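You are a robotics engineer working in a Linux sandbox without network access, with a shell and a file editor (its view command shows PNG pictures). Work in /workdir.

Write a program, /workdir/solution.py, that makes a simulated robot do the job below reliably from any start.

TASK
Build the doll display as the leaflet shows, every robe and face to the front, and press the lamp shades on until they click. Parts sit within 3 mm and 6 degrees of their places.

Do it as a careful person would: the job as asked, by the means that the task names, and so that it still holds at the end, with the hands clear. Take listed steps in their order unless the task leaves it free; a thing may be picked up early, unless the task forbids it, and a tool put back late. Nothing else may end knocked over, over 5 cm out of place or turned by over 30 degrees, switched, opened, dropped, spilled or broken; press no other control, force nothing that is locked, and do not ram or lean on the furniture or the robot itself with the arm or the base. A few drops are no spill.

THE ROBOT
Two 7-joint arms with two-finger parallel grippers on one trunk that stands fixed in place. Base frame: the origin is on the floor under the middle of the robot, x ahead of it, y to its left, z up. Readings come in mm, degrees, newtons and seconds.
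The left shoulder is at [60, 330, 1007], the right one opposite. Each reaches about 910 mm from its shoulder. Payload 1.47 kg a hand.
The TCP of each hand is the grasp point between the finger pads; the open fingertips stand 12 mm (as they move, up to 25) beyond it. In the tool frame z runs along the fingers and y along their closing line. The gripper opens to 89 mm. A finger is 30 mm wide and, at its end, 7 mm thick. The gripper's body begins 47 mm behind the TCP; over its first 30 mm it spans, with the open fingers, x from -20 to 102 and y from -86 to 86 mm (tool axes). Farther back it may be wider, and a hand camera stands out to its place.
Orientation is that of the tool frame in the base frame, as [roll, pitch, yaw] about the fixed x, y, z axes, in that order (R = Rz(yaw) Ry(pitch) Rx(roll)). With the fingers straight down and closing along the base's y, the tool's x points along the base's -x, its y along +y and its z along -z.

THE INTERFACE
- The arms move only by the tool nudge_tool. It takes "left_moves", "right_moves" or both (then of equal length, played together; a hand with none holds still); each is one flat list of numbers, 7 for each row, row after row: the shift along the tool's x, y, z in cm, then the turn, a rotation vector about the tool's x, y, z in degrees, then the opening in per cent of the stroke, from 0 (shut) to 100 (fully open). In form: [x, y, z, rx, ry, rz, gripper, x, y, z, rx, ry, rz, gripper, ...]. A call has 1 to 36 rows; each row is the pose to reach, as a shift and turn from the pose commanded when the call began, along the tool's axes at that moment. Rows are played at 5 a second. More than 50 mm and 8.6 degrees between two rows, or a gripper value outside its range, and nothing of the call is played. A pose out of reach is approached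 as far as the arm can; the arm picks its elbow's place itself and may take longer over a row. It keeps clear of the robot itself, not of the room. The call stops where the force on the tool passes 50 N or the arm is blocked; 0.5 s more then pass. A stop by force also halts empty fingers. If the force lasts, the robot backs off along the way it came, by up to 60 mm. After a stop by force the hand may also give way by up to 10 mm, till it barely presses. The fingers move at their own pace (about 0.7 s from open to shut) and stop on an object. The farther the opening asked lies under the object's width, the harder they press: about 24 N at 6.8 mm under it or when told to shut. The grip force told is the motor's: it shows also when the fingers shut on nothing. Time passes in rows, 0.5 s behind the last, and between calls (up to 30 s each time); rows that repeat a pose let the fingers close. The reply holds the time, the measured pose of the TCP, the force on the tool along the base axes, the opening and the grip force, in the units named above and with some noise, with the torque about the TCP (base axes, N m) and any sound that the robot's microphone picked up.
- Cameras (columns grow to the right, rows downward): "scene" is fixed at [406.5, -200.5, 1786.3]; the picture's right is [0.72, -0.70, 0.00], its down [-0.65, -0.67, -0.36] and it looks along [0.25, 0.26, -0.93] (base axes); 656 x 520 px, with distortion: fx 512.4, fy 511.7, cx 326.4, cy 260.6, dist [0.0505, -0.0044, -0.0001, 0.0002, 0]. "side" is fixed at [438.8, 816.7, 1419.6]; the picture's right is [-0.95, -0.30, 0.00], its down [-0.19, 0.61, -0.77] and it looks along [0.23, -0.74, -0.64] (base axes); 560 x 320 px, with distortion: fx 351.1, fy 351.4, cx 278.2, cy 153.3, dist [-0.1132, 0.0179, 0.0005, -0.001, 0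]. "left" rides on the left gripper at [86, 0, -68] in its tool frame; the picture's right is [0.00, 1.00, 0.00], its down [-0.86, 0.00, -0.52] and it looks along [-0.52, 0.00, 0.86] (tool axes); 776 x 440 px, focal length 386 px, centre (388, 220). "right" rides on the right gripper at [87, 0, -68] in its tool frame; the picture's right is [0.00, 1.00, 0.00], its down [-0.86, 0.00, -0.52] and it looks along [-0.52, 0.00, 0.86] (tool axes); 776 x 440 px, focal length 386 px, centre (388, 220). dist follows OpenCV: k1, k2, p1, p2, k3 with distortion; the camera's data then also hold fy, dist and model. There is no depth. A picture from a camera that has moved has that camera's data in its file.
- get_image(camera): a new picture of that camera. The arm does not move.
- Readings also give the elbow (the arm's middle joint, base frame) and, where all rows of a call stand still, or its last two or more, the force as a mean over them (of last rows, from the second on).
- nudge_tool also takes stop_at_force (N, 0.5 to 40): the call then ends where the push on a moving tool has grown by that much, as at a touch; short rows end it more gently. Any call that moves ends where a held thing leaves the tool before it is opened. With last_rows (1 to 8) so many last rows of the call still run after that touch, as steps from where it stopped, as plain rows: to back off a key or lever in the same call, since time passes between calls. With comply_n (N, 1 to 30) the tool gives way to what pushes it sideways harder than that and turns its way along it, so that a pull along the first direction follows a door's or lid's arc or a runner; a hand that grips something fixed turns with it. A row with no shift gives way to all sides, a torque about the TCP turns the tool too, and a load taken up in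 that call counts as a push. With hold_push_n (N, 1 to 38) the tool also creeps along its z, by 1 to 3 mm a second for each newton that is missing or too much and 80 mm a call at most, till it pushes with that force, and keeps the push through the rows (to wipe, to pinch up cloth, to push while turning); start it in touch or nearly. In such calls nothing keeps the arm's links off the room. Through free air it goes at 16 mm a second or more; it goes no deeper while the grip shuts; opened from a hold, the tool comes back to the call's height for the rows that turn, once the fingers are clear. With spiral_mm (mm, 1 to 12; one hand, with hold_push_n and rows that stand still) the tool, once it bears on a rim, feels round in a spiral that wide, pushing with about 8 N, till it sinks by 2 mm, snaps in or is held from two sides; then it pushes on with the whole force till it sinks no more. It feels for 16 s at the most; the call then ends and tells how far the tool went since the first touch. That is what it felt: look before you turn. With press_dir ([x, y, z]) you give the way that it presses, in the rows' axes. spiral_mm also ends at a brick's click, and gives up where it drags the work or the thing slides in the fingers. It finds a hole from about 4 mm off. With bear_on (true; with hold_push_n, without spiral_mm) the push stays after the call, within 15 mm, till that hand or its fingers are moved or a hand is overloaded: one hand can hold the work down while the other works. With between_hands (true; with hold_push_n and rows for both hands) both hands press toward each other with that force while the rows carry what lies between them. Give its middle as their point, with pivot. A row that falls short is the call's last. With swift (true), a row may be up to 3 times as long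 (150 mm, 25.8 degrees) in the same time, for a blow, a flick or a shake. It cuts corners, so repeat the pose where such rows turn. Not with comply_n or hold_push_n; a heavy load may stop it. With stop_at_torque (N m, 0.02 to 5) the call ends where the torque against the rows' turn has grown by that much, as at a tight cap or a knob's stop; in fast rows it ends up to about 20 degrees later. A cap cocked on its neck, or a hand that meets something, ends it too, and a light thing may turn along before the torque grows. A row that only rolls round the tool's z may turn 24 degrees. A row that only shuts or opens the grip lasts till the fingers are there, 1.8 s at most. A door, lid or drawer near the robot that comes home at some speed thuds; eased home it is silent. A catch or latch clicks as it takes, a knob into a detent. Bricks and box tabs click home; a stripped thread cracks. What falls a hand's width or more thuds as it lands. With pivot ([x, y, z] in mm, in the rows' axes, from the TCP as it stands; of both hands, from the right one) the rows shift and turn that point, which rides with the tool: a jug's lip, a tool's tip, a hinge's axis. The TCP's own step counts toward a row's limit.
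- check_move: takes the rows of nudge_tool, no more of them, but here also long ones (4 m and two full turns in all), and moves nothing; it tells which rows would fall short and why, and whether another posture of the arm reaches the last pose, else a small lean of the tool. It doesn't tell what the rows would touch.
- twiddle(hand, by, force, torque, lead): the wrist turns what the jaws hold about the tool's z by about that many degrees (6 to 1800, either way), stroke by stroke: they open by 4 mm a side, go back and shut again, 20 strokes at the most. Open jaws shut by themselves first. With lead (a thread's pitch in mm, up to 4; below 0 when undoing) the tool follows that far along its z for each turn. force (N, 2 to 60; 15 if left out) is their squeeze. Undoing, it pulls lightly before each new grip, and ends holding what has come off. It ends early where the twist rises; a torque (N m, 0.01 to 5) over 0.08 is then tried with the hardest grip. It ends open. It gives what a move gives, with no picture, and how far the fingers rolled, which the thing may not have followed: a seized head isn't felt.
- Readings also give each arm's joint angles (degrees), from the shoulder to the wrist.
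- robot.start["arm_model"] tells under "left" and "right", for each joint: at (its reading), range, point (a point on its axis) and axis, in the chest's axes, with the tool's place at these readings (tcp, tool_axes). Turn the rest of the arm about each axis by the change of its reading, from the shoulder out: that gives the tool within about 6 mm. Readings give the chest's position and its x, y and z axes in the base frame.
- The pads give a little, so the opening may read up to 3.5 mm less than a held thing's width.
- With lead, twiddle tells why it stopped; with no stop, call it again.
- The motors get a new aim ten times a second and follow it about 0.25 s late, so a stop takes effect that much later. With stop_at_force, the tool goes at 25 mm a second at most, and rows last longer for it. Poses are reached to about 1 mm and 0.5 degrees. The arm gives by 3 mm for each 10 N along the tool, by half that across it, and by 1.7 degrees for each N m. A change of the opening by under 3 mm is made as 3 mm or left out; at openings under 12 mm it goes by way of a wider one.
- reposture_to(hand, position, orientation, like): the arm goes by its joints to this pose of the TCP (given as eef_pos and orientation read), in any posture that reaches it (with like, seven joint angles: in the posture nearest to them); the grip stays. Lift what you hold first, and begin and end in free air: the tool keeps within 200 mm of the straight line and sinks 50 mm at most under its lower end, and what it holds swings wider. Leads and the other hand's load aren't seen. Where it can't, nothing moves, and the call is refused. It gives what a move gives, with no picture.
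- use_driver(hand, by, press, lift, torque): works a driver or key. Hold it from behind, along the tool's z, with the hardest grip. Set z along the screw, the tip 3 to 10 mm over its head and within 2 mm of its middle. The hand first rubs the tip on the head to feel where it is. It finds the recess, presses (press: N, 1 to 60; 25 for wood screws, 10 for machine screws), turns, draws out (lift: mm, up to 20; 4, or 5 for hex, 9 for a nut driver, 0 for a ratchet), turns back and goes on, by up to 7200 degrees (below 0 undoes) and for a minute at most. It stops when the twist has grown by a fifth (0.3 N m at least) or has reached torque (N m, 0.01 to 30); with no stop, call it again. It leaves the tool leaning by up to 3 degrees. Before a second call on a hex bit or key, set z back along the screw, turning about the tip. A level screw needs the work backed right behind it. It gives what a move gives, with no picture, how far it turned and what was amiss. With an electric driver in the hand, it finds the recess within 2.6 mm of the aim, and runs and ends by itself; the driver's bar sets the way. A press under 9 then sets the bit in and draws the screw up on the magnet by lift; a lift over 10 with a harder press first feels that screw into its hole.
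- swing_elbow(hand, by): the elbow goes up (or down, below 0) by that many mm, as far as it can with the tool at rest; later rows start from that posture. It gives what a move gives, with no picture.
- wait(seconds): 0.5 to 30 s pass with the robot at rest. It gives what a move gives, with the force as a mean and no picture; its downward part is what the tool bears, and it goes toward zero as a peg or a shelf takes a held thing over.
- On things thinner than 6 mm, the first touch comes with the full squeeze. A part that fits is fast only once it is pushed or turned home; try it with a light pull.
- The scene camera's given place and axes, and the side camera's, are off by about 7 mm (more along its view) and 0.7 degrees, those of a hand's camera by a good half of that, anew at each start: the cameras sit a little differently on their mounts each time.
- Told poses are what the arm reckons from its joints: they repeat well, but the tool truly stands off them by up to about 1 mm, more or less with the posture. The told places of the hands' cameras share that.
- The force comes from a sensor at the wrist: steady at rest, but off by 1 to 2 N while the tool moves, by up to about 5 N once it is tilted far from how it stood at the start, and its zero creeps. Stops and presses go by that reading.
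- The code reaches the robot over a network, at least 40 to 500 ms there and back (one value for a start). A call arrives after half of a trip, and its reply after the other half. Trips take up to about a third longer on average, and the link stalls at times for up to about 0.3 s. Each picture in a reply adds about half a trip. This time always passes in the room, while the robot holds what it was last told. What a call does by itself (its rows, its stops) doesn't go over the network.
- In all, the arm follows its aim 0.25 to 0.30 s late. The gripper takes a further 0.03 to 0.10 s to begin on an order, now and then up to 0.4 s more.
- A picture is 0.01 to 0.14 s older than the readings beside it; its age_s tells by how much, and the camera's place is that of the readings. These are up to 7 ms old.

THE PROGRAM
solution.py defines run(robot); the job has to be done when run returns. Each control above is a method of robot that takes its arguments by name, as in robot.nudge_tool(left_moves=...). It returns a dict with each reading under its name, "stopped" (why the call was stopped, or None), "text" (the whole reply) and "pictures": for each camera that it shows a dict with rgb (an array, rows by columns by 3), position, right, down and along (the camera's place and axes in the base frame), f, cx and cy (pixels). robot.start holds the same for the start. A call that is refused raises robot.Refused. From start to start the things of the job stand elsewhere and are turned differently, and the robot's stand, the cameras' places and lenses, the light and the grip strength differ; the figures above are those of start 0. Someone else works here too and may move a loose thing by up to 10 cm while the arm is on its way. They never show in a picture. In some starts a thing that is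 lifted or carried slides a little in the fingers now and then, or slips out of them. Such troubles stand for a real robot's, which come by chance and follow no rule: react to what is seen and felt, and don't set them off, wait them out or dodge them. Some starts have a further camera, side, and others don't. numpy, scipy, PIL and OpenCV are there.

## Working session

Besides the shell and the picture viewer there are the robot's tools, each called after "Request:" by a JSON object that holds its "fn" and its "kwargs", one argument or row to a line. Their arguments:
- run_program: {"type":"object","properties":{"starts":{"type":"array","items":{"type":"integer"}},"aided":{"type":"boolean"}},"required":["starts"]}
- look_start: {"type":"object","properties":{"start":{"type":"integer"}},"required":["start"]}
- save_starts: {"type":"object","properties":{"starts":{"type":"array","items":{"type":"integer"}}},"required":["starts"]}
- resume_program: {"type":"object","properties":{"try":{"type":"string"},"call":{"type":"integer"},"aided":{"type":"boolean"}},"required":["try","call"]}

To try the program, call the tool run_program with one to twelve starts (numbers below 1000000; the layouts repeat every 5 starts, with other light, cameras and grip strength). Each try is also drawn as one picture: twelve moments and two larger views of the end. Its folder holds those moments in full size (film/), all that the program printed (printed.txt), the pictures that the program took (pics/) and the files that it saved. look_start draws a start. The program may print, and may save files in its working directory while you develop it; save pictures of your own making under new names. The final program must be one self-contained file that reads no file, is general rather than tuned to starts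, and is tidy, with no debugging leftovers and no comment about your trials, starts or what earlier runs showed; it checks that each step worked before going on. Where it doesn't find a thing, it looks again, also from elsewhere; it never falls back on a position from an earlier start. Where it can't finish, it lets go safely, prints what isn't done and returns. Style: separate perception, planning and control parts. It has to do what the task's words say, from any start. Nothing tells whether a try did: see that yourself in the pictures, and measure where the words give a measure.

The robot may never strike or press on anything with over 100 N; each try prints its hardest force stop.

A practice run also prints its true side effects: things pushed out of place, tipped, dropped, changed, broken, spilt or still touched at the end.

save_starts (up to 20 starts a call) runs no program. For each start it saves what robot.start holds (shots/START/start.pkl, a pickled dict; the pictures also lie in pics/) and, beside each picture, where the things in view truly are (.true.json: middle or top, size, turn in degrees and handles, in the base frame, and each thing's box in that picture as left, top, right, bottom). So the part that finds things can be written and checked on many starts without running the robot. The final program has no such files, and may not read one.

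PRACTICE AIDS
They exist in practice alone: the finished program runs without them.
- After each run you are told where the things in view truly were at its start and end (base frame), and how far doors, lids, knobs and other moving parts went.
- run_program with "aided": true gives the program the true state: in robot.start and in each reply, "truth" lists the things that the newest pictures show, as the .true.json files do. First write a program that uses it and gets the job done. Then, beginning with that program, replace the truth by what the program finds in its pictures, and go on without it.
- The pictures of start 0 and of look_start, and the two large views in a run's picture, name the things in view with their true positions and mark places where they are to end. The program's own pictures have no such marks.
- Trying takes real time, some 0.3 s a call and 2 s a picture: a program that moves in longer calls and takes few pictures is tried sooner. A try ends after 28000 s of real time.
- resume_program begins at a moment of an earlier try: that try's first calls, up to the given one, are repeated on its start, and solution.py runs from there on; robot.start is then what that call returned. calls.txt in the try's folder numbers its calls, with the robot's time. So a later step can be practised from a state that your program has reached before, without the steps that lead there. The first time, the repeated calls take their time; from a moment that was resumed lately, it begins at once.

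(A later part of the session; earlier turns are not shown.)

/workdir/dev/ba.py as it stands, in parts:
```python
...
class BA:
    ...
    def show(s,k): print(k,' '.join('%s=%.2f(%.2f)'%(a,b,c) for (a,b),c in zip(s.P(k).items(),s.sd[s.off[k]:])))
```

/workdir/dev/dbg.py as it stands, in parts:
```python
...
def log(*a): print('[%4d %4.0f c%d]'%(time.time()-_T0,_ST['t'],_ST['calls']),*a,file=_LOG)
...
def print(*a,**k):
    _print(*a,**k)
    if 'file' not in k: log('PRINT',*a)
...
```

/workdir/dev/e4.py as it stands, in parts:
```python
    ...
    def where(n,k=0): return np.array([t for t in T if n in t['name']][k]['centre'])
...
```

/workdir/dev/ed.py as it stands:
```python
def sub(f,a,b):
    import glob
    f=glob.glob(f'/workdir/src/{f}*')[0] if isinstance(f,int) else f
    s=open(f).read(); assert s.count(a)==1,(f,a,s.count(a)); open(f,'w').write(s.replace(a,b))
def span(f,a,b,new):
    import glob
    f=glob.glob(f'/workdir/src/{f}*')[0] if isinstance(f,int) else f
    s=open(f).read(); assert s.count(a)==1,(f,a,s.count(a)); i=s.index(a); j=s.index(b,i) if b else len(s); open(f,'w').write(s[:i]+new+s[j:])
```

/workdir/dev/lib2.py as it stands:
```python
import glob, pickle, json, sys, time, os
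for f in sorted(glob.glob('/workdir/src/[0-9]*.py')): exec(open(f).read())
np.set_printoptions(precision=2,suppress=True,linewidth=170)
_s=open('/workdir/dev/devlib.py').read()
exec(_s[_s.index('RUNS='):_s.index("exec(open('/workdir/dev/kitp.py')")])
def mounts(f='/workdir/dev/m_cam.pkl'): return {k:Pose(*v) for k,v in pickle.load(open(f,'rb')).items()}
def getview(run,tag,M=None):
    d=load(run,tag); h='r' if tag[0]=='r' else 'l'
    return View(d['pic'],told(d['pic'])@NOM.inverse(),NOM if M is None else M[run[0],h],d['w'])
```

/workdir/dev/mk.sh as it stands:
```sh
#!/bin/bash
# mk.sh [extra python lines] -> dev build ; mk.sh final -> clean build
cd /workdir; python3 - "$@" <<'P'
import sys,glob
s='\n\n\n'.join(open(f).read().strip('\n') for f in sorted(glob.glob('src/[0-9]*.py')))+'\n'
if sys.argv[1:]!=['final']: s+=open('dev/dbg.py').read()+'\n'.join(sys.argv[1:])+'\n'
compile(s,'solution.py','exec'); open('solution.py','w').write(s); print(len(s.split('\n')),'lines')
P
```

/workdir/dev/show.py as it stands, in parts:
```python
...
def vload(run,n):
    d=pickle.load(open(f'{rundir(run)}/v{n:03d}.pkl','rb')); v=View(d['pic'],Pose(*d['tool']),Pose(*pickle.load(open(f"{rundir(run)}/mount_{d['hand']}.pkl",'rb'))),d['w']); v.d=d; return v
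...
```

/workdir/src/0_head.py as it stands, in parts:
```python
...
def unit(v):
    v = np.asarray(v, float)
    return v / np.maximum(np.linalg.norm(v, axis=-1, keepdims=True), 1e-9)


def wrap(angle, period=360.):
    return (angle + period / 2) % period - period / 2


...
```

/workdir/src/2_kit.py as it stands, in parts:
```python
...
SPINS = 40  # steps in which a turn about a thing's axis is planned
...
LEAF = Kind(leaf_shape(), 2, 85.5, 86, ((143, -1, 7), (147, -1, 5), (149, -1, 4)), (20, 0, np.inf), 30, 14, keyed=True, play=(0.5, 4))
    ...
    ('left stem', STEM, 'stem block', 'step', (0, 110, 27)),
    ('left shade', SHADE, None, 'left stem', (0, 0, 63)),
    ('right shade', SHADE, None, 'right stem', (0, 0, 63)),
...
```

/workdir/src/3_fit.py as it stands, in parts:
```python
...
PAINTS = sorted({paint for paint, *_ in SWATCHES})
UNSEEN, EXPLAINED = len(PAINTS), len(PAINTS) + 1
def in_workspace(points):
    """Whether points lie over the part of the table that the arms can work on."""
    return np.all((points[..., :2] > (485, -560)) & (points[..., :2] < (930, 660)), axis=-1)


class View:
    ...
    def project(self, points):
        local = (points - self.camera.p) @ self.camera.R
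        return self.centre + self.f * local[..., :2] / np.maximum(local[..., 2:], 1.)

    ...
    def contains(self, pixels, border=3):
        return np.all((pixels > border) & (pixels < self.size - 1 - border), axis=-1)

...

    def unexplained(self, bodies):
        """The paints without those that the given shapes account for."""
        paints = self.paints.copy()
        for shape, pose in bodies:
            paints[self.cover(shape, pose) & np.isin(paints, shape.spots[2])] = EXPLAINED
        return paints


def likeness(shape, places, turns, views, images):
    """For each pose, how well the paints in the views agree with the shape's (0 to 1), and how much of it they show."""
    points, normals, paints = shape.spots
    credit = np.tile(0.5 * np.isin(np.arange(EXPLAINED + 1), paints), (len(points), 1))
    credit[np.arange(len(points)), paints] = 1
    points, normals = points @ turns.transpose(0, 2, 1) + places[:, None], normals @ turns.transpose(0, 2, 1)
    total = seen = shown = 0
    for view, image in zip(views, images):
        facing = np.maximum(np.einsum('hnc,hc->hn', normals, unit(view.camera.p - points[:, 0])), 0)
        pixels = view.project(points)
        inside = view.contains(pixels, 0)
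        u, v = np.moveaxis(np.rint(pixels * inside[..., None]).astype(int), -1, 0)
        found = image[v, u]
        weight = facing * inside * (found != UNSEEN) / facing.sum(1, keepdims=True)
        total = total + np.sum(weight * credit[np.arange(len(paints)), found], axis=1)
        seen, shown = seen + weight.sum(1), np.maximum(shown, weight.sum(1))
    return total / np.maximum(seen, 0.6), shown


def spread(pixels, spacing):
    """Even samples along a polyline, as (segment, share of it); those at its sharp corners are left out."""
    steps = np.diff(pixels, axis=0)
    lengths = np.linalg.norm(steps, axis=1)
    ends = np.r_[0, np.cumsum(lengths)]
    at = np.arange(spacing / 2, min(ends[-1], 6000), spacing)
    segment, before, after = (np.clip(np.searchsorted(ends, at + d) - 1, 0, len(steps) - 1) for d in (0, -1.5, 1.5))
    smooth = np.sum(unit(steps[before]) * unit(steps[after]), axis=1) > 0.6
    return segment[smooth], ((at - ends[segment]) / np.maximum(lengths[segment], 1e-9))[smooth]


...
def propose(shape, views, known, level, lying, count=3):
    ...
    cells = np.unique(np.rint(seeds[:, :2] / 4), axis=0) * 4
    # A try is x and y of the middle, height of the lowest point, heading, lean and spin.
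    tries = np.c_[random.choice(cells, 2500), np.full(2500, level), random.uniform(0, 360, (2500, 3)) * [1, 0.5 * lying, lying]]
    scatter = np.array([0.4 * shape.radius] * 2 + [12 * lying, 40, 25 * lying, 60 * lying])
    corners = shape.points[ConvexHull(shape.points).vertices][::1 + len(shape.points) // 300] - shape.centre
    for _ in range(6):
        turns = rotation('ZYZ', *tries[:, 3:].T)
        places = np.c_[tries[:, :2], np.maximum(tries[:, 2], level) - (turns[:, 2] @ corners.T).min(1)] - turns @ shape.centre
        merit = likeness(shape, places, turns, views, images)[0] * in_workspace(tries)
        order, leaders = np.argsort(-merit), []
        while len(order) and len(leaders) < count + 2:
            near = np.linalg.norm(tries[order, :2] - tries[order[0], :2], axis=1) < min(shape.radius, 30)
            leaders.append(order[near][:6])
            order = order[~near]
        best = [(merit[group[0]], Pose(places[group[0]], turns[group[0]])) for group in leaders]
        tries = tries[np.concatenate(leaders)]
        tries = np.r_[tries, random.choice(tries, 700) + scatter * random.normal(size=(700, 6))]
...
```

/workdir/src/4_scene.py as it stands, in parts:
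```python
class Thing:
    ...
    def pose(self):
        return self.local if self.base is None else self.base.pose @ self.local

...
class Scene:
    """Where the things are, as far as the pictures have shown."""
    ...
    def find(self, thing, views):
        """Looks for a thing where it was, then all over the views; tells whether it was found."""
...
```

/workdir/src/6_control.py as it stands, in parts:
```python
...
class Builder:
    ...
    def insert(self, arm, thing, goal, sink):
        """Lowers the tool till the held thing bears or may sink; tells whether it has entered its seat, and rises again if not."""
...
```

Request:
{"fn": "run_program", "kwargs": {
  "starts": [20,21,22,23,24,25,26,27,28,29],
  "aided": true
}}

```text
start 20: the program ran to its end; ended at 70 s after 52 calls; force stops 0; side effects: none; picture: runs/028_start20/film.png
truly, at the start (base frame, mm): black dais middle [715.0, 64.0, 755.0], turned -92.0 degrees; red step middle [560.0, 69.0, 765.0], turned -80.0 degrees; gold screen leaf middle [724.0, 365.0, 823.0], turned -2.0 degrees; gold screen leaf middle [723.0, 320.0, 823.0], turned -2.0 degrees; gold screen leaf middle [722.0, 267.0, 823.0], turned -2.0 degrees; blue doll body middle [823.0, -136.0, 763.0], turned -93.0 degrees; tall-hatted doll head middle [694.0, -215.0, 779.0], turned -94.0 degrees; purple doll body middle [571.0, -243.0, 763.0], turned -109.0 degrees; crowned doll head middle [690.0, -159.0, 773.0], turned -76.0 degrees; pink doll body middle [827.0, -226.0, 760.0], turned -59.0 degrees; bare doll head middle [747.0, -240.0, 771.0], turned -103.0 degrees; yellow doll body middle [557.0, -154.0, 760.0], turned -117.0 degrees; bare doll head middle [741.0, -128.0, 771.0], turned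 -67.0 degrees; green doll body middle [551.0, -315.0, 760.0], turned -94.0 degrees; bare doll head middle [744.0, -184.0, 771.0], turned -85.0 degrees; black lamp stem middle [594.0, 355.0, 785.0], turned -90.0 degrees
truly, at the end (base frame, mm): black dais middle [715.0, 64.0, 755.0], turned -92.0 degrees; red step middle [560.0, 69.0, 765.0], turned -80.0 degrees; gold screen leaf middle [724.0, 365.0, 823.0], turned -2.0 degrees; gold screen leaf middle [723.0, 320.0, 823.0], turned -2.0 degrees; gold screen leaf middle [722.0, 267.0, 823.0], turned -2.0 degrees; blue doll body middle [823.0, -136.0, 763.0], turned -93.0 degrees; tall-hatted doll head middle [694.0, -215.0, 779.0], turned -94.0 degrees; purple doll body middle [571.0, -243.0, 763.0], turned -109.0 degrees; crowned doll head middle [690.0, -159.0, 773.0], turned -76.0 degrees; pink doll body middle [827.0, -226.0, 760.0], turned -59.0 degrees; bare doll head middle [747.0, -240.0, 771.0], turned -103.0 degrees; yellow doll body middle [557.0, -154.0, 760.0], turned -117.0 degrees; bare doll head middle [741.0, -128.0, 771.0], turned -67.0 degrees; green doll body middle [551.0, -315.0, 760.0], turned -94.0 degrees; bare doll head middle [744.0, -184.0, 771.0], turned -85.0 degrees; black lamp stem middle [594.0, 355.0, 785.0], turned -90.0 degrees
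['right shade']

start 21: the program ran to its end; ended at 89 s after 53 calls; force stops 0; side effects: none; picture: runs/028_start21/film.png
truly, at the start (base frame, mm): black dais middle [729.0, 48.0, 755.0], turned -88.0 degrees; red step middle [563.0, 41.0, 765.0], turned -97.0 degrees; gold screen leaf middle [702.0, 354.0, 823.0], turned 4.0 degrees; gold screen leaf middle [705.0, 309.0, 823.0], turned 4.0 degrees; gold screen leaf middle [709.0, 256.0, 823.0], turned 4.0 degrees; blue doll body middle [822.0, -155.0, 763.0], turned -72.0 degrees; tall-hatted doll head middle [694.0, -243.0, 779.0], turned -94.0 degrees; purple doll body middle [614.0, -245.0, 763.0], turned -119.0 degrees; crowned doll head middle [691.0, -187.0, 773.0], turned -76.0 degrees; pink doll body middle [814.0, -265.0, 760.0], turned -77.0 degrees; bare doll head middle [748.0, -268.0, 771.0], turned -103.0 degrees; yellow doll body middle [558.0, -162.0, 760.0], turned -117.0 degrees; bare doll head middle [741.0, -156.0, 771.0], turned -67.0 degrees; green doll body middle [624.0, -327.0, 760.0], turned -97.0 degrees; bare doll head middle [745.0, -212.0, 771.0], turned -85.0 degrees; black lamp stem middle [568.0, 281.0, 785.0], turned -109.0 degrees
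truly, at the end (base frame, mm): black dais middle [729.0, 48.0, 755.0], turned -88.0 degrees; red step middle [563.0, 41.0, 765.0], turned -97.0 degrees; gold screen leaf middle [702.0, 354.0, 823.0], turned 4.0 degrees; gold screen leaf middle [705.0, 309.0, 823.0], turned 4.0 degrees; gold screen leaf middle [709.0, 256.0, 823.0], turned 4.0 degrees; blue doll body middle [822.0, -155.0, 763.0], turned -72.0 degrees; tall-hatted doll head middle [694.0, -243.0, 779.0], turned -94.0 degrees; purple doll body middle [614.0, -245.0, 763.0], turned -119.0 degrees; crowned doll head middle [691.0, -187.0, 773.0], turned -76.0 degrees; pink doll body middle [814.0, -265.0, 760.0], turned -77.0 degrees; bare doll head middle [748.0, -268.0, 771.0], turned -103.0 degrees; yellow doll body middle [558.0, -162.0, 760.0], turned -117.0 degrees; bare doll head middle [741.0, -156.0, 771.0], turned -67.0 degrees; green doll body middle [624.0, -327.0, 760.0], turned -97.0 degrees; bare doll head middle [745.0, -212.0, 771.0], turned -85.0 degrees; black lamp stem middle [568.0, 281.0, 785.0], turned -109.0 degrees
[]

start 22: the program ran to its end; ended at 72 s after 51 calls; force stops 0; side effects: none; picture: runs/028_start22/film.png
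truly, at the start (base frame, mm): black dais middle [735.0, 65.0, 755.0], turned -91.0 degrees; red step middle [598.0, 92.0, 765.0], turned -91.0 degrees; gold screen leaf middle [724.0, 360.0, 823.0], turned -1.0 degrees; gold screen leaf middle [723.0, 315.0, 823.0], turned -1.0 degrees; gold screen leaf middle [723.0, 262.0, 823.0], turned -1.0 degrees; blue doll body middle [816.0, -135.0, 763.0], turned -77.0 degrees; tall-hatted doll head middle [697.0, -220.0, 779.0], turned -95.0 degrees; purple doll body middle [555.0, -256.0, 763.0], turned -88.0 degrees; crowned doll head middle [695.0, -164.0, 773.0], turned -77.0 degrees; pink doll body middle [812.0, -273.0, 760.0], turned -70.0 degrees; bare doll head middle [750.0, -247.0, 771.0], turned -104.0 degrees; yellow doll body middle [560.0, -112.0, 760.0], turned -123.0 degrees; bare doll head middle [747.0, -135.0, 771.0], turned -68.0 degrees; green doll body middle [634.0, -318.0, 760.0], turned -95.0 degrees; bare doll head middle [748.0, -191.0, 771.0], turned -86.0 degrees; black lamp stem middle [538.0, 328.0, 785.0], turned -81.0 degrees
truly, at the end (base frame, mm): black dais middle [735.0, 65.0, 755.0], turned -91.0 degrees; red step middle [598.0, 92.0, 765.0], turned -91.0 degrees; gold screen leaf middle [724.0, 360.0, 823.0], turned -1.0 degrees; gold screen leaf middle [723.0, 315.0, 823.0], turned -1.0 degrees; gold screen leaf middle [723.0, 262.0, 823.0], turned -1.0 degrees; blue doll body middle [816.0, -135.0, 763.0], turned -77.0 degrees; tall-hatted doll head middle [697.0, -220.0, 779.0], turned -95.0 degrees; purple doll body middle [555.0, -256.0, 763.0], turned -88.0 degrees; crowned doll head middle [695.0, -164.0, 773.0], turned -77.0 degrees; pink doll body middle [812.0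, -273.0, 760.0], turned -70.0 degrees; bare doll head middle [750.0, -247.0, 771.0], turned -104.0 degrees; yellow doll body middle [560.0, -112.0, 760.0], turned -123.0 degrees; bare doll head middle [747.0, -135.0, 771.0], turned -68.0 degrees; green doll body middle [634.0, -318.0, 760.0], turned -95.0 degrees; bare doll head middle [748.0, -191.0, 771.0], turned -86.0 degrees; black lamp stem middle [538.0, 328.0, 785.0], turned -81.0 degrees
['right shade']

start 23: the program ran to its end; ended at 58 s after 51 calls; force stops 0; side effects: none; picture: runs/028_start23/film.png
truly, at the start (base frame, mm): black dais middle [726.0, 59.0, 755.0], turned -92.0 degrees; red step middle [590.0, 74.0, 765.0], turned -90.0 degrees; gold screen leaf middle [755.0, 364.0, 823.0], turned -13.0 degrees; gold screen leaf middle [745.0, 320.0, 823.0], turned -13.0 degrees; gold screen leaf middle [734.0, 269.0, 823.0], turned -13.0 degrees; blue doll body middle [837.0, -155.0, 763.0], turned -102.0 degrees; tall-hatted doll head middle [699.0, -238.0, 779.0], turned -97.0 degrees; purple doll body middle [595.0, -248.0, 763.0], turned -92.0 degrees; crowned doll head middle [699.0, -182.0, 773.0], turned -79.0 degrees; pink doll body middle [833.0, -251.0, 760.0], turned -71.0 degrees; bare doll head middle [751.0, -266.0, 771.0], turned -106.0 degrees; yellow doll body middle [564.0, -107.0, 760.0], turned -111.0 degrees; bare doll head middle [751.0, -154.0, 771.0], turned -70.0 degrees; green doll body middle [602.0, -359.0, 760.0], turned -91.0 degrees; bare doll head middle [751.0, -210.0, 771.0], turned -88.0 degrees; black lamp stem middle [548.0, 341.0, 785.0], turned -83.0 degrees
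truly, at the end (base frame, mm): black dais middle [726.0, 59.0, 755.0], turned -92.0 degrees; red step middle [590.0, 74.0, 765.0], turned -90.0 degrees; gold screen leaf middle [755.0, 364.0, 823.0], turned -13.0 degrees; gold screen leaf middle [745.0, 320.0, 823.0], turned -13.0 degrees; gold screen leaf middle [734.0, 269.0, 823.0], turned -13.0 degrees; blue doll body middle [837.0, -155.0, 763.0], turned -102.0 degrees; tall-hatted doll head middle [699.0, -238.0, 779.0], turned -97.0 degrees; purple doll body middle [595.0, -248.0, 763.0], turned -92.0 degrees; crowned doll head middle [699.0, -182.0, 773.0], turned -79.0 degrees; pink doll body middle [833.0, -251.0, 760.0], turned -71.0 degrees; bare doll head middle [751.0, -266.0, 771.0], turned -106.0 degrees; yellow doll body middle [564.0, -107.0, 760.0], turned -111.0 degrees; bare doll head middle [751.0, -154.0, 771.0], turned -70.0 degrees; green doll body middle [602.0, -359.0, 760.0], turned -91.0 degrees; bare doll head middle [751.0, -210.0, 771.0], turned -88.0 degrees; black lamp stem middle [548.0, 341.0, 785.0], turned -83.0 degrees
[]

start 24: the program ran to its end; ended at 67 s after 53 calls; force stops 0; side effects: none; picture: runs/028_start24/film.png
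truly, at the start (base frame, mm): black dais middle [732.0, 63.0, 755.0], turned -85.0 degrees; red step middle [565.0, 52.0, 765.0], turned -95.0 degrees; gold screen leaf middle [723.0, 369.0, 823.0], turned 1.0 degrees; gold screen leaf middle [724.0, 324.0, 823.0], turned 1.0 degrees; gold screen leaf middle [726.0, 271.0, 823.0], turned 1.0 degrees; blue doll body middle [831.0, -150.0, 763.0], turned -84.0 degrees; tall-hatted doll head middle [694.0, -220.0, 779.0], turned -96.0 degrees; purple doll body middle [601.0, -228.0, 763.0], turned -98.0 degrees; crowned doll head middle [694.0, -164.0, 773.0], turned -78.0 degrees; pink doll body middle [817.0, -225.0, 760.0], turned -68.0 degrees; bare doll head middle [747.0, -248.0, 771.0], turned -105.0 degrees; yellow doll body middle [606.0, -137.0, 760.0], turned -102.0 degrees; bare doll head middle [746.0, -136.0, 771.0], turned -69.0 degrees; green doll body middle [634.0, -334.0, 760.0], turned -74.0 degrees; bare doll head middle [746.0, -192.0, 771.0], turned -87.0 degrees; black lamp stem middle [608.0, 360.0, 785.0], turned -98.0 degrees
truly, at the end (base frame, mm): black dais middle [732.0, 63.0, 755.0], turned -85.0 degrees; red step middle [565.0, 52.0, 765.0], turned -95.0 degrees; gold screen leaf middle [723.0, 369.0, 823.0], turned 1.0 degrees; gold screen leaf middle [724.0, 324.0, 823.0], turned 1.0 degrees; gold screen leaf middle [726.0, 271.0, 823.0], turned 1.0 degrees; blue doll body middle [831.0, -150.0, 763.0], turned -84.0 degrees; tall-hatted doll head middle [694.0, -220.0, 779.0], turned -96.0 degrees; purple doll body middle [601.0, -228.0, 763.0], turned -98.0 degrees; crowned doll head middle [694.0, -164.0, 773.0], turned -78.0 degrees; pink doll body middle [817.0, -225.0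, 760.0], turned -68.0 degrees; bare doll head middle [747.0, -248.0, 771.0], turned -105.0 degrees; yellow doll body middle [606.0, -137.0, 760.0], turned -102.0 degrees; bare doll head middle [746.0, -136.0, 771.0], turned -69.0 degrees; green doll body middle [634.0, -334.0, 760.0], turned -74.0 degrees; bare doll head middle [746.0, -192.0, 771.0], turned -87.0 degrees; black lamp stem middle [608.0, 360.0, 785.0], turned -98.0 degrees
[]

start 25: the program ran to its end; ended at 68 s after 50 calls; force stops 0; side effects: none; picture: runs/028_start25/film.png
truly, at the start (base frame, mm): black dais middle [715.0, 64.0, 755.0], turned -92.0 degrees; red step middle [560.0, 69.0, 765.0], turned -80.0 degrees; gold screen leaf middle [724.0, 365.0, 823.0], turned -2.0 degrees; gold screen leaf middle [723.0, 320.0, 823.0], turned -2.0 degrees; gold screen leaf middle [722.0, 267.0, 823.0], turned -2.0 degrees; blue doll body middle [823.0, -136.0, 763.0], turned -93.0 degrees; tall-hatted doll head middle [694.0, -215.0, 779.0], turned -94.0 degrees; purple doll body middle [571.0, -243.0, 763.0], turned -109.0 degrees; crowned doll head middle [690.0, -159.0, 773.0], turned -76.0 degrees; pink doll body middle [827.0, -226.0, 760.0], turned -59.0 degrees; bare doll head middle [747.0, -240.0, 771.0], turned -103.0 degrees; yellow doll body middle [557.0, -154.0, 760.0], turned -117.0 degrees; bare doll head middle [741.0, -128.0, 771.0], turned -67.0 degrees; green doll body middle [551.0, -315.0, 760.0], turned -94.0 degrees; bare doll head middle [744.0, -184.0, 771.0], turned -85.0 degrees; black lamp stem middle [594.0, 355.0, 785.0], turned -90.0 degrees
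truly, at the end (base frame, mm): black dais middle [715.0, 64.0, 755.0], turned -92.0 degrees; red step middle [560.0, 69.0, 765.0], turned -80.0 degrees; gold screen leaf middle [724.0, 365.0, 823.0], turned -2.0 degrees; gold screen leaf middle [723.0, 320.0, 823.0], turned -2.0 degrees; gold screen leaf middle [722.0, 267.0, 823.0], turned -2.0 degrees; blue doll body middle [823.0, -136.0, 763.0], turned -93.0 degrees; tall-hatted doll head middle [694.0, -215.0, 779.0], turned -94.0 degrees; purple doll body middle [571.0, -243.0, 763.0], turned -109.0 degrees; crowned doll head middle [690.0, -159.0, 773.0], turned -76.0 degrees; pink doll body middle [827.0, -226.0, 760.0], turned -59.0 degrees; bare doll head middle [747.0, -240.0, 771.0], turned -103.0 degrees; yellow doll body middle [557.0, -154.0, 760.0], turned -117.0 degrees; bare doll head middle [741.0, -128.0, 771.0], turned -67.0 degrees; green doll body middle [551.0, -315.0, 760.0], turned -94.0 degrees; bare doll head middle [744.0, -184.0, 771.0], turned -85.0 degrees; black lamp stem middle [594.0, 355.0, 785.0], turned -90.0 degrees
['right shade']

start 26: the program ran to its end; ended at 81 s after 53 calls; force stops 0; side effects: none; picture: runs/028_start26/film.png
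truly, at the start (base frame, mm): black dais middle [729.0, 48.0, 755.0], turned -88.0 degrees; red step middle [563.0, 41.0, 765.0], turned -97.0 degrees; gold screen leaf middle [702.0, 354.0, 823.0], turned 4.0 degrees; gold screen leaf middle [705.0, 309.0, 823.0], turned 4.0 degrees; gold screen leaf middle [709.0, 256.0, 823.0], turned 4.0 degrees; blue doll body middle [822.0, -155.0, 763.0], turned -72.0 degrees; tall-hatted doll head middle [694.0, -243.0, 779.0], turned -94.0 degrees; purple doll body middle [614.0, -245.0, 763.0], turned -119.0 degrees; crowned doll head middle [691.0, -187.0, 773.0], turned -76.0 degrees; pink doll body middle [814.0, -265.0, 760.0], turned -77.0 degrees; bare doll head middle [748.0, -268.0, 771.0], turned -103.0 degrees; yellow doll body middle [558.0, -163.0, 760.0], turned -117.0 degrees; bare doll head middle [741.0, -156.0, 771.0], turned -67.0 degrees; green doll body middle [624.0, -327.0, 760.0], turned -97.0 degrees; bare doll head middle [745.0, -212.0, 771.0], turned -85.0 degrees; black lamp stem middle [568.0, 281.0, 785.0], turned -109.0 degrees
truly, at the end (base frame, mm): black dais middle [729.0, 48.0, 755.0], turned -88.0 degrees; red step middle [563.0, 41.0, 765.0], turned -97.0 degrees; gold screen leaf middle [702.0, 354.0, 823.0], turned 4.0 degrees; gold screen leaf middle [705.0, 309.0, 823.0], turned 4.0 degrees; gold screen leaf middle [709.0, 256.0, 823.0], turned 4.0 degrees; blue doll body middle [822.0, -155.0, 763.0], turned -72.0 degrees; tall-hatted doll head middle [694.0, -243.0, 779.0], turned -94.0 degrees; purple doll body middle [614.0, -245.0, 763.0], turned -119.0 degrees; crowned doll head middle [691.0, -187.0, 773.0], turned -76.0 degrees; pink doll body middle [814.0,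 -265.0, 760.0], turned -77.0 degrees; bare doll head middle [748.0, -268.0, 771.0], turned -103.0 degrees; yellow doll body middle [558.0, -163.0, 760.0], turned -117.0 degrees; bare doll head middle [741.0, -156.0, 771.0], turned -67.0 degrees; green doll body middle [624.0, -327.0, 760.0], turned -97.0 degrees; bare doll head middle [745.0, -212.0, 771.0], turned -85.0 degrees; black lamp stem middle [568.0, 281.0, 785.0], turned -109.0 degrees
[]

start 27: the program ran to its end; ended at 81 s after 53 calls; force stops 0; side effects: none; picture: runs/028_start27/film.png
truly, at the start (base frame, mm): black dais middle [735.0, 65.0, 755.0], turned -91.0 degrees; red step middle [598.0, 92.0, 765.0], turned -91.0 degrees; gold screen leaf middle [724.0, 360.0, 823.0], turned -1.0 degrees; gold screen leaf middle [723.0, 315.0, 823.0], turned -1.0 degrees; gold screen leaf middle [723.0, 262.0, 823.0], turned -1.0 degrees; blue doll body middle [816.0, -135.0, 763.0], turned -77.0 degrees; tall-hatted doll head middle [697.0, -220.0, 779.0], turned -95.0 degrees; purple doll body middle [555.0, -256.0, 763.0], turned -88.0 degrees; crowned doll head middle [695.0, -164.0, 773.0], turned -77.0 degrees; pink doll body middle [812.0, -273.0, 760.0], turned -70.0 degrees; bare doll head middle [750.0, -247.0, 771.0], turned -104.0 degrees; yellow doll body middle [560.0, -112.0, 760.0], turned -123.0 degrees; bare doll head middle [747.0, -135.0, 771.0], turned -68.0 degrees; green doll body middle [634.0, -318.0, 760.0], turned -95.0 degrees; bare doll head middle [748.0, -191.0, 771.0], turned -86.0 degrees; black lamp stem middle [538.0, 328.0, 785.0], turned -81.0 degrees
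truly, at the end (base frame, mm): black dais middle [735.0, 65.0, 755.0], turned -91.0 degrees; red step middle [598.0, 92.0, 765.0], turned -91.0 degrees; gold screen leaf middle [724.0, 360.0, 823.0], turned -1.0 degrees; gold screen leaf middle [723.0, 315.0, 823.0], turned -1.0 degrees; gold screen leaf middle [723.0, 262.0, 823.0], turned -1.0 degrees; blue doll body middle [816.0, -135.0, 763.0], turned -77.0 degrees; tall-hatted doll head middle [697.0, -220.0, 779.0], turned -95.0 degrees; purple doll body middle [555.0, -256.0, 763.0], turned -88.0 degrees; crowned doll head middle [695.0, -164.0, 773.0], turned -77.0 degrees; pink doll body middle [812.0, -273.0, 760.0], turned -70.0 degrees; bare doll head middle [750.0, -247.0, 771.0], turned -104.0 degrees; yellow doll body middle [560.0, -112.0, 760.0], turned -123.0 degrees; bare doll head middle [747.0, -135.0, 771.0], turned -68.0 degrees; green doll body middle [634.0, -318.0, 760.0], turned -95.0 degrees; bare doll head middle [748.0, -191.0, 771.0], turned -86.0 degrees; black lamp stem middle [538.0, 328.0, 785.0], turned -81.0 degrees
['right shade']

start 28: the program ran to its end; ended at 58 s after 51 calls; force stops 0; side effects: none; picture: runs/028_start28/film.png
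truly, at the start (base frame, mm): black dais middle [726.0, 59.0, 755.0], turned -92.0 degrees; red step middle [590.0, 74.0, 765.0], turned -90.0 degrees; gold screen leaf middle [755.0, 364.0, 823.0], turned -13.0 degrees; gold screen leaf middle [745.0, 320.0, 823.0], turned -13.0 degrees; gold screen leaf middle [734.0, 269.0, 823.0], turned -13.0 degrees; blue doll body middle [837.0, -155.0, 763.0], turned -102.0 degrees; tall-hatted doll head middle [699.0, -238.0, 779.0], turned -97.0 degrees; purple doll body middle [595.0, -248.0, 763.0], turned -92.0 degrees; crowned doll head middle [699.0, -182.0, 773.0], turned -79.0 degrees; pink doll body middle [833.0, -251.0, 760.0], turned -71.0 degrees; bare doll head middle [751.0, -266.0, 771.0], turned -106.0 degrees; yellow doll body middle [564.0, -107.0, 760.0], turned -111.0 degrees; bare doll head middle [751.0, -154.0, 771.0], turned -70.0 degrees; green doll body middle [602.0, -359.0, 760.0], turned -91.0 degrees; bare doll head middle [751.0, -210.0, 771.0], turned -88.0 degrees; black lamp stem middle [548.0, 341.0, 785.0], turned -83.0 degrees
truly, at the end (base frame, mm): black dais middle [726.0, 59.0, 755.0], turned -92.0 degrees; red step middle [590.0, 74.0, 765.0], turned -90.0 degrees; gold screen leaf middle [755.0, 364.0, 823.0], turned -13.0 degrees; gold screen leaf middle [745.0, 320.0, 823.0], turned -13.0 degrees; gold screen leaf middle [734.0, 269.0, 823.0], turned -13.0 degrees; blue doll body middle [837.0, -155.0, 763.0], turned -102.0 degrees; tall-hatted doll head middle [699.0, -238.0, 779.0], turned -97.0 degrees; purple doll body middle [595.0, -248.0, 763.0], turned -92.0 degrees; crowned doll head middle [699.0, -182.0, 773.0], turned -79.0 degrees; pink doll body middle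 [833.0, -251.0, 760.0], turned -71.0 degrees; bare doll head middle [751.0, -266.0, 771.0], turned -106.0 degrees; yellow doll body middle [564.0, -107.0, 760.0], turned -111.0 degrees; bare doll head middle [751.0, -154.0, 771.0], turned -70.0 degrees; green doll body middle [602.0, -359.0, 760.0], turned -91.0 degrees; bare doll head middle [751.0, -210.0, 771.0], turned -88.0 degrees; black lamp stem middle [548.0, 341.0, 785.0], turned -83.0 degrees
[]

start 29: the program ran to its end; ended at 57 s after 50 calls; force stops 0; side effects: none; picture: runs/028_start29/film.png
truly, at the start (base frame, mm): black dais middle [732.0, 63.0, 755.0], turned -85.0 degrees; red step middle [565.0, 52.0, 765.0], turned -95.0 degrees; gold screen leaf middle [723.0, 369.0, 823.0], turned 1.0 degrees; gold screen leaf middle [724.0, 324.0, 823.0], turned 1.0 degrees; gold screen leaf middle [726.0, 271.0, 823.0], turned 1.0 degrees; blue doll body middle [831.0, -150.0, 763.0], turned -84.0 degrees; tall-hatted doll head middle [694.0, -220.0, 779.0], turned -96.0 degrees; purple doll body middle [601.0, -228.0, 763.0], turned -98.0 degrees; crowned doll head middle [694.0, -164.0, 773.0], turned -78.0 degrees; pink doll body middle [817.0, -225.0, 760.0], turned -68.0 degrees; bare doll head middle [747.0, -248.0, 771.0], turned -105.0 degrees; yellow doll body middle [606.0, -137.0, 760.0], turned -102.0 degrees; bare doll head middle [746.0, -136.0, 771.0], turned -69.0 degrees; green doll body middle [634.0, -334.0, 760.0], turned -74.0 degrees; bare doll head middle [746.0, -192.0, 771.0], turned -87.0 degrees; black lamp stem middle [608.0, 360.0, 785.0], turned -98.0 degrees
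truly, at the end (base frame, mm): black dais middle [732.0, 63.0, 755.0], turned -85.0 degrees; red step middle [565.0, 52.0, 765.0], turned -95.0 degrees; gold screen leaf middle [723.0, 369.0, 823.0], turned 1.0 degrees; gold screen leaf middle [724.0, 324.0, 823.0], turned 1.0 degrees; gold screen leaf middle [726.0, 271.0, 823.0], turned 1.0 degrees; blue doll body middle [831.0, -150.0, 763.0], turned -84.0 degrees; tall-hatted doll head middle [694.0, -220.0, 779.0], turned -96.0 degrees; purple doll body middle [601.0, -228.0, 763.0], turned -98.0 degrees; crowned doll head middle [694.0, -164.0, 773.0], turned -78.0 degrees; pink doll body middle [817.0, -225.0, 760.0], turned -68.0 degrees; bare doll head middle [747.0, -248.0, 771.0], turned -105.0 degrees; yellow doll body middle [606.0, -137.0, 760.0], turned -102.0 degrees; bare doll head middle [746.0, -136.0, 771.0], turned -69.0 degrees; green doll body middle [634.0, -334.0, 760.0], turned -74.0 degrees; bare doll head middle [746.0, -192.0, 771.0], turned -87.0 degrees; black lamp stem middle [608.0, 360.0, 785.0], turned -98.0 degrees
[]
```

```bash
cd /workdir
cat > dev/t3.py <<'P'
__name__='x'; exec(open('/workdir/dev/show.py').read())
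ims=[]
for run in ('028_start20','028_start22','028_start21'):
    V=[vload(run,n) for n in range(1,13)]
    rng=np.random.default_rng(3); pal=np.array([dict(black=(0,0,0),white=(255,255,255),grey=(128,128,128),red=(0,0,255),pink=(200,150,255),wood=(60,120,170),gold=(0,170,200),yellow=(0,255,255),blue=(255,0,0),purple=(200,0,150),green=(0,200,0))[p] for p in PAINTS]+[(60,60,0),(0,60,60)],np.uint8)
    v=V[8]; ims+=[v.picture['rgb'][:260,250:650,::-1].copy(),pal[v.paints][:260,250:650]]
cv2.imwrite('/tmp/a.png',np.hstack([np.vstack(ims[i:i+2]) for i in range(0,6,2)]))
P
OMP_NUM_THREADS=1 python3 dev/t3.py
```

```text
(no output)
```

View /tmp/a.png

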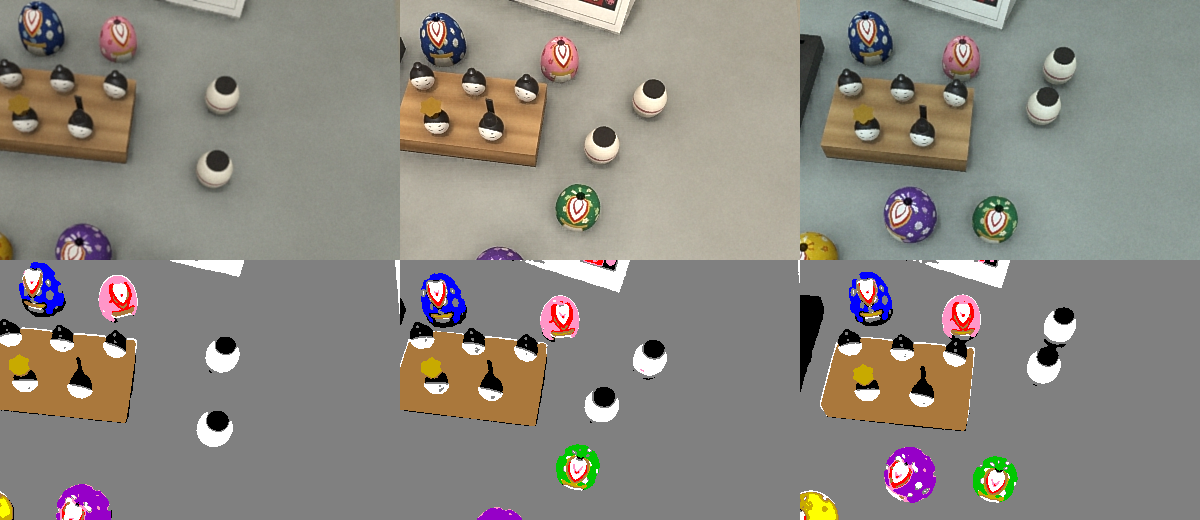

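```bash
cd /workdir && python3 - <<'P'
import sys; sys.path.insert(0,'dev')
from ed import *
span(3,"def likeness(","def spread(",'''def likeness(shape, places, turns, views, images):
    """For each pose, how well the paints in the views agree with the shape's and end at its outline (1 at best)."""
    points, normals, paints = shape.spots
    credit = np.tile(0.5 * np.isin(np.arange(EXPLAINED + 1), paints), (len(points), 1))
    credit[np.arange(len(points)), paints] = 1
    points, normals = points @ turns.transpose(0, 2, 1) + places[:, None], normals @ turns.transpose(0, 2, 1)
    total = seen = 0
    for view, image in zip(views, images):
        if not view.contains(view.project(places), -100).any():
            continue
        facing = np.einsum('hnc,hc->hn', normals, unit(view.camera.p - points[:, 0]))
        found, around = (view.paint_at(image, points + margin * normals) for margin in (0, 9))
        rim, facing = np.abs(facing) < 0.3, np.maximum(facing, 0)
        spill = np.sum(rim * (around == paints), axis=1) / (rim.sum(1) + 1)
        weight = facing * (found != UNSEEN) / facing.sum(1, keepdims=True)
        total = total + np.sum(weight * (credit[np.arange(len(paints)), found] - 0.7 * spill[:, None]), axis=1)
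        seen = seen + weight.sum(1)
    return total / np.maximum(seen, 0.6)


''')
sub(3,"likeness(shape, places, turns, views, images)[0] * in_workspace(tries)","likeness(shape, places, turns, views, images) * in_workspace(tries)")
sub(3,"    def unexplained(self, bodies):",'''    def paint_at(self, paints, points):
        pixels = self.project(points)
        inside = self.contains(pixels, 0)
        u, v = np.moveaxis(np.rint(pixels * inside[..., None]).astype(int), -1, 0)
        return np.where(inside, paints[v, u], UNSEEN)

    def unexplained(self, bodies):''')
P
cat > dev/t4.py <<'P'
# survey on saved tours; compare with truth
__name__='x'; exec(open('/workdir/dev/show.py').read())
def truth_of(V):
    L=[]
    for v in V:
        T=v.d['truth']; T=T.get('things') if isinstance(T,dict) else T
        L+=T or []
    return L
for run in sys.argv[1:]:
    V=[vload(run,n) for n in range(1,13)]; sc=Scene(); t0=time.time(); T=truth_of(V); M={}
    _m=sc.merit
    def merit(thing,*a): r=_m(thing,*a); M.setdefault(thing.name,[]).append(r[0]); return r
    sc.merit=merit; out=[]
    for t in sc.things.values():
        ok=sc.find(t,V)
        if not ok: out.append(t.name+' MISSING'); continue
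        key={'hatted':'hatted','crowned':'crowned'}.get(t.name.split()[0],t.name.split()[-1]); c=t.pose(t.shape.centre)
        L=[x for x in T if key in x['name'] and np.linalg.norm(np.array(x['centre'])-c)<25]
        if L:
            d=np.linalg.norm(np.array(L[0]['centre'][:2])-c[:2]); y=0 if t.kind.symmetry==SPINS else wrap(L[0]['yaw']+90-t.pose.yaw,360/t.kind.symmetry)
            if d>(5 if t.kind is LEAF else 2) or abs(y)>6 or not t.seated: out.append('%s d%.1f yaw%.0f %s'%(t.name,d,y,t.seated))
    low=sorted((max(v),k) for k,v in M.items())[:3]; second=max((sorted(v)[-2],k) for k,v in M.items() if len(v)>1 and not sc.things[k].holder and k not in('left shade','dais'))
    print(run,'%.0fs'%(time.time()-t0),out,' low:',['%s %.2f'%(k,v) for v,k in low],'2nd %.2f %s'%second,flush=True)
P
export OMP_NUM_THREADS=1; python3 dev/t4.py 028_start2{0,1,2,3,4} > /tmp/o1 & python3 dev/t4.py 028_start2{5,6,7,8,9} 025_start0 > /tmp/o2; wait; cat /tmp/o1 /tmp/o2
```

```text
028_start20 55s []  low: ['head block 0.82', 'right bare head 0.83', 'left bare head 0.85'] 2nd 0.96 stem block
028_start21 55s []  low: ['pink tree 0.80', 'rack 0.82', 'hatted head 0.84'] 2nd 0.97 stem block
028_start22 51s ['left bare head d1.0 yaw6 True']  low: ['green tree 0.78', 'rack 0.79', 'left leaf 0.83'] 2nd 0.98 stem block
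028_start23 47s []  low: ['pink tree 0.82', 'hatted head 0.83', 'rack 0.83'] 2nd 0.97 stem block
028_start24 47s []  low: ['left leaf 0.80', 'rack 0.83', 'left bare head 0.84'] 2nd 0.95 stem block
028_start25 55s []  low: ['rack 0.81', 'blue body 0.82', 'left bare head 0.82'] 2nd 0.96 stem block
028_start26 51s []  low: ['hatted head 0.82', 'rack 0.83', 'dais 0.83'] 2nd 0.96 stem block
028_start27 52s ['left bare head d0.7 yaw6 True']  low: ['green tree 0.77', 'left bare head 0.78', 'right shade 0.79'] 2nd 0.99 stem block
028_start28 49s []  low: ['hatted head 0.81', 'head block 0.83', 'pink tree 0.84'] 2nd 0.99 stem block
028_start29 49s []  low: ['rack 0.79', 'middle leaf 0.81', 'head block 0.81'] 2nd 0.96 stem block
025_start0 48s []  low: ['middle leaf 0.81', 'rack 0.81', 'head block 0.84'] 2nd 0.95 stem block
```

```bash
cd /workdir && dev/mk.sh "LIMIT=3"; cat > dev/sm.sh <<'E'
#!/bin/bash
# sm.sh RUN : per-start summary
for d in runs/$1*; do echo "## $d $(tail -n1 $d/log.txt | cut -c1-24)"; grep -E "PRINT|heard: t|seated False" $d/log.txt | sed -E 's/^\[ *[0-9]+ +[0-9]+ (c[0-9]+)\] */\1 /; s/  +/ /g' | cut -c1-150 | head -${2:-8}; done
E
chmod +x dev/sm.sh
```

```text
1756 lines
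```

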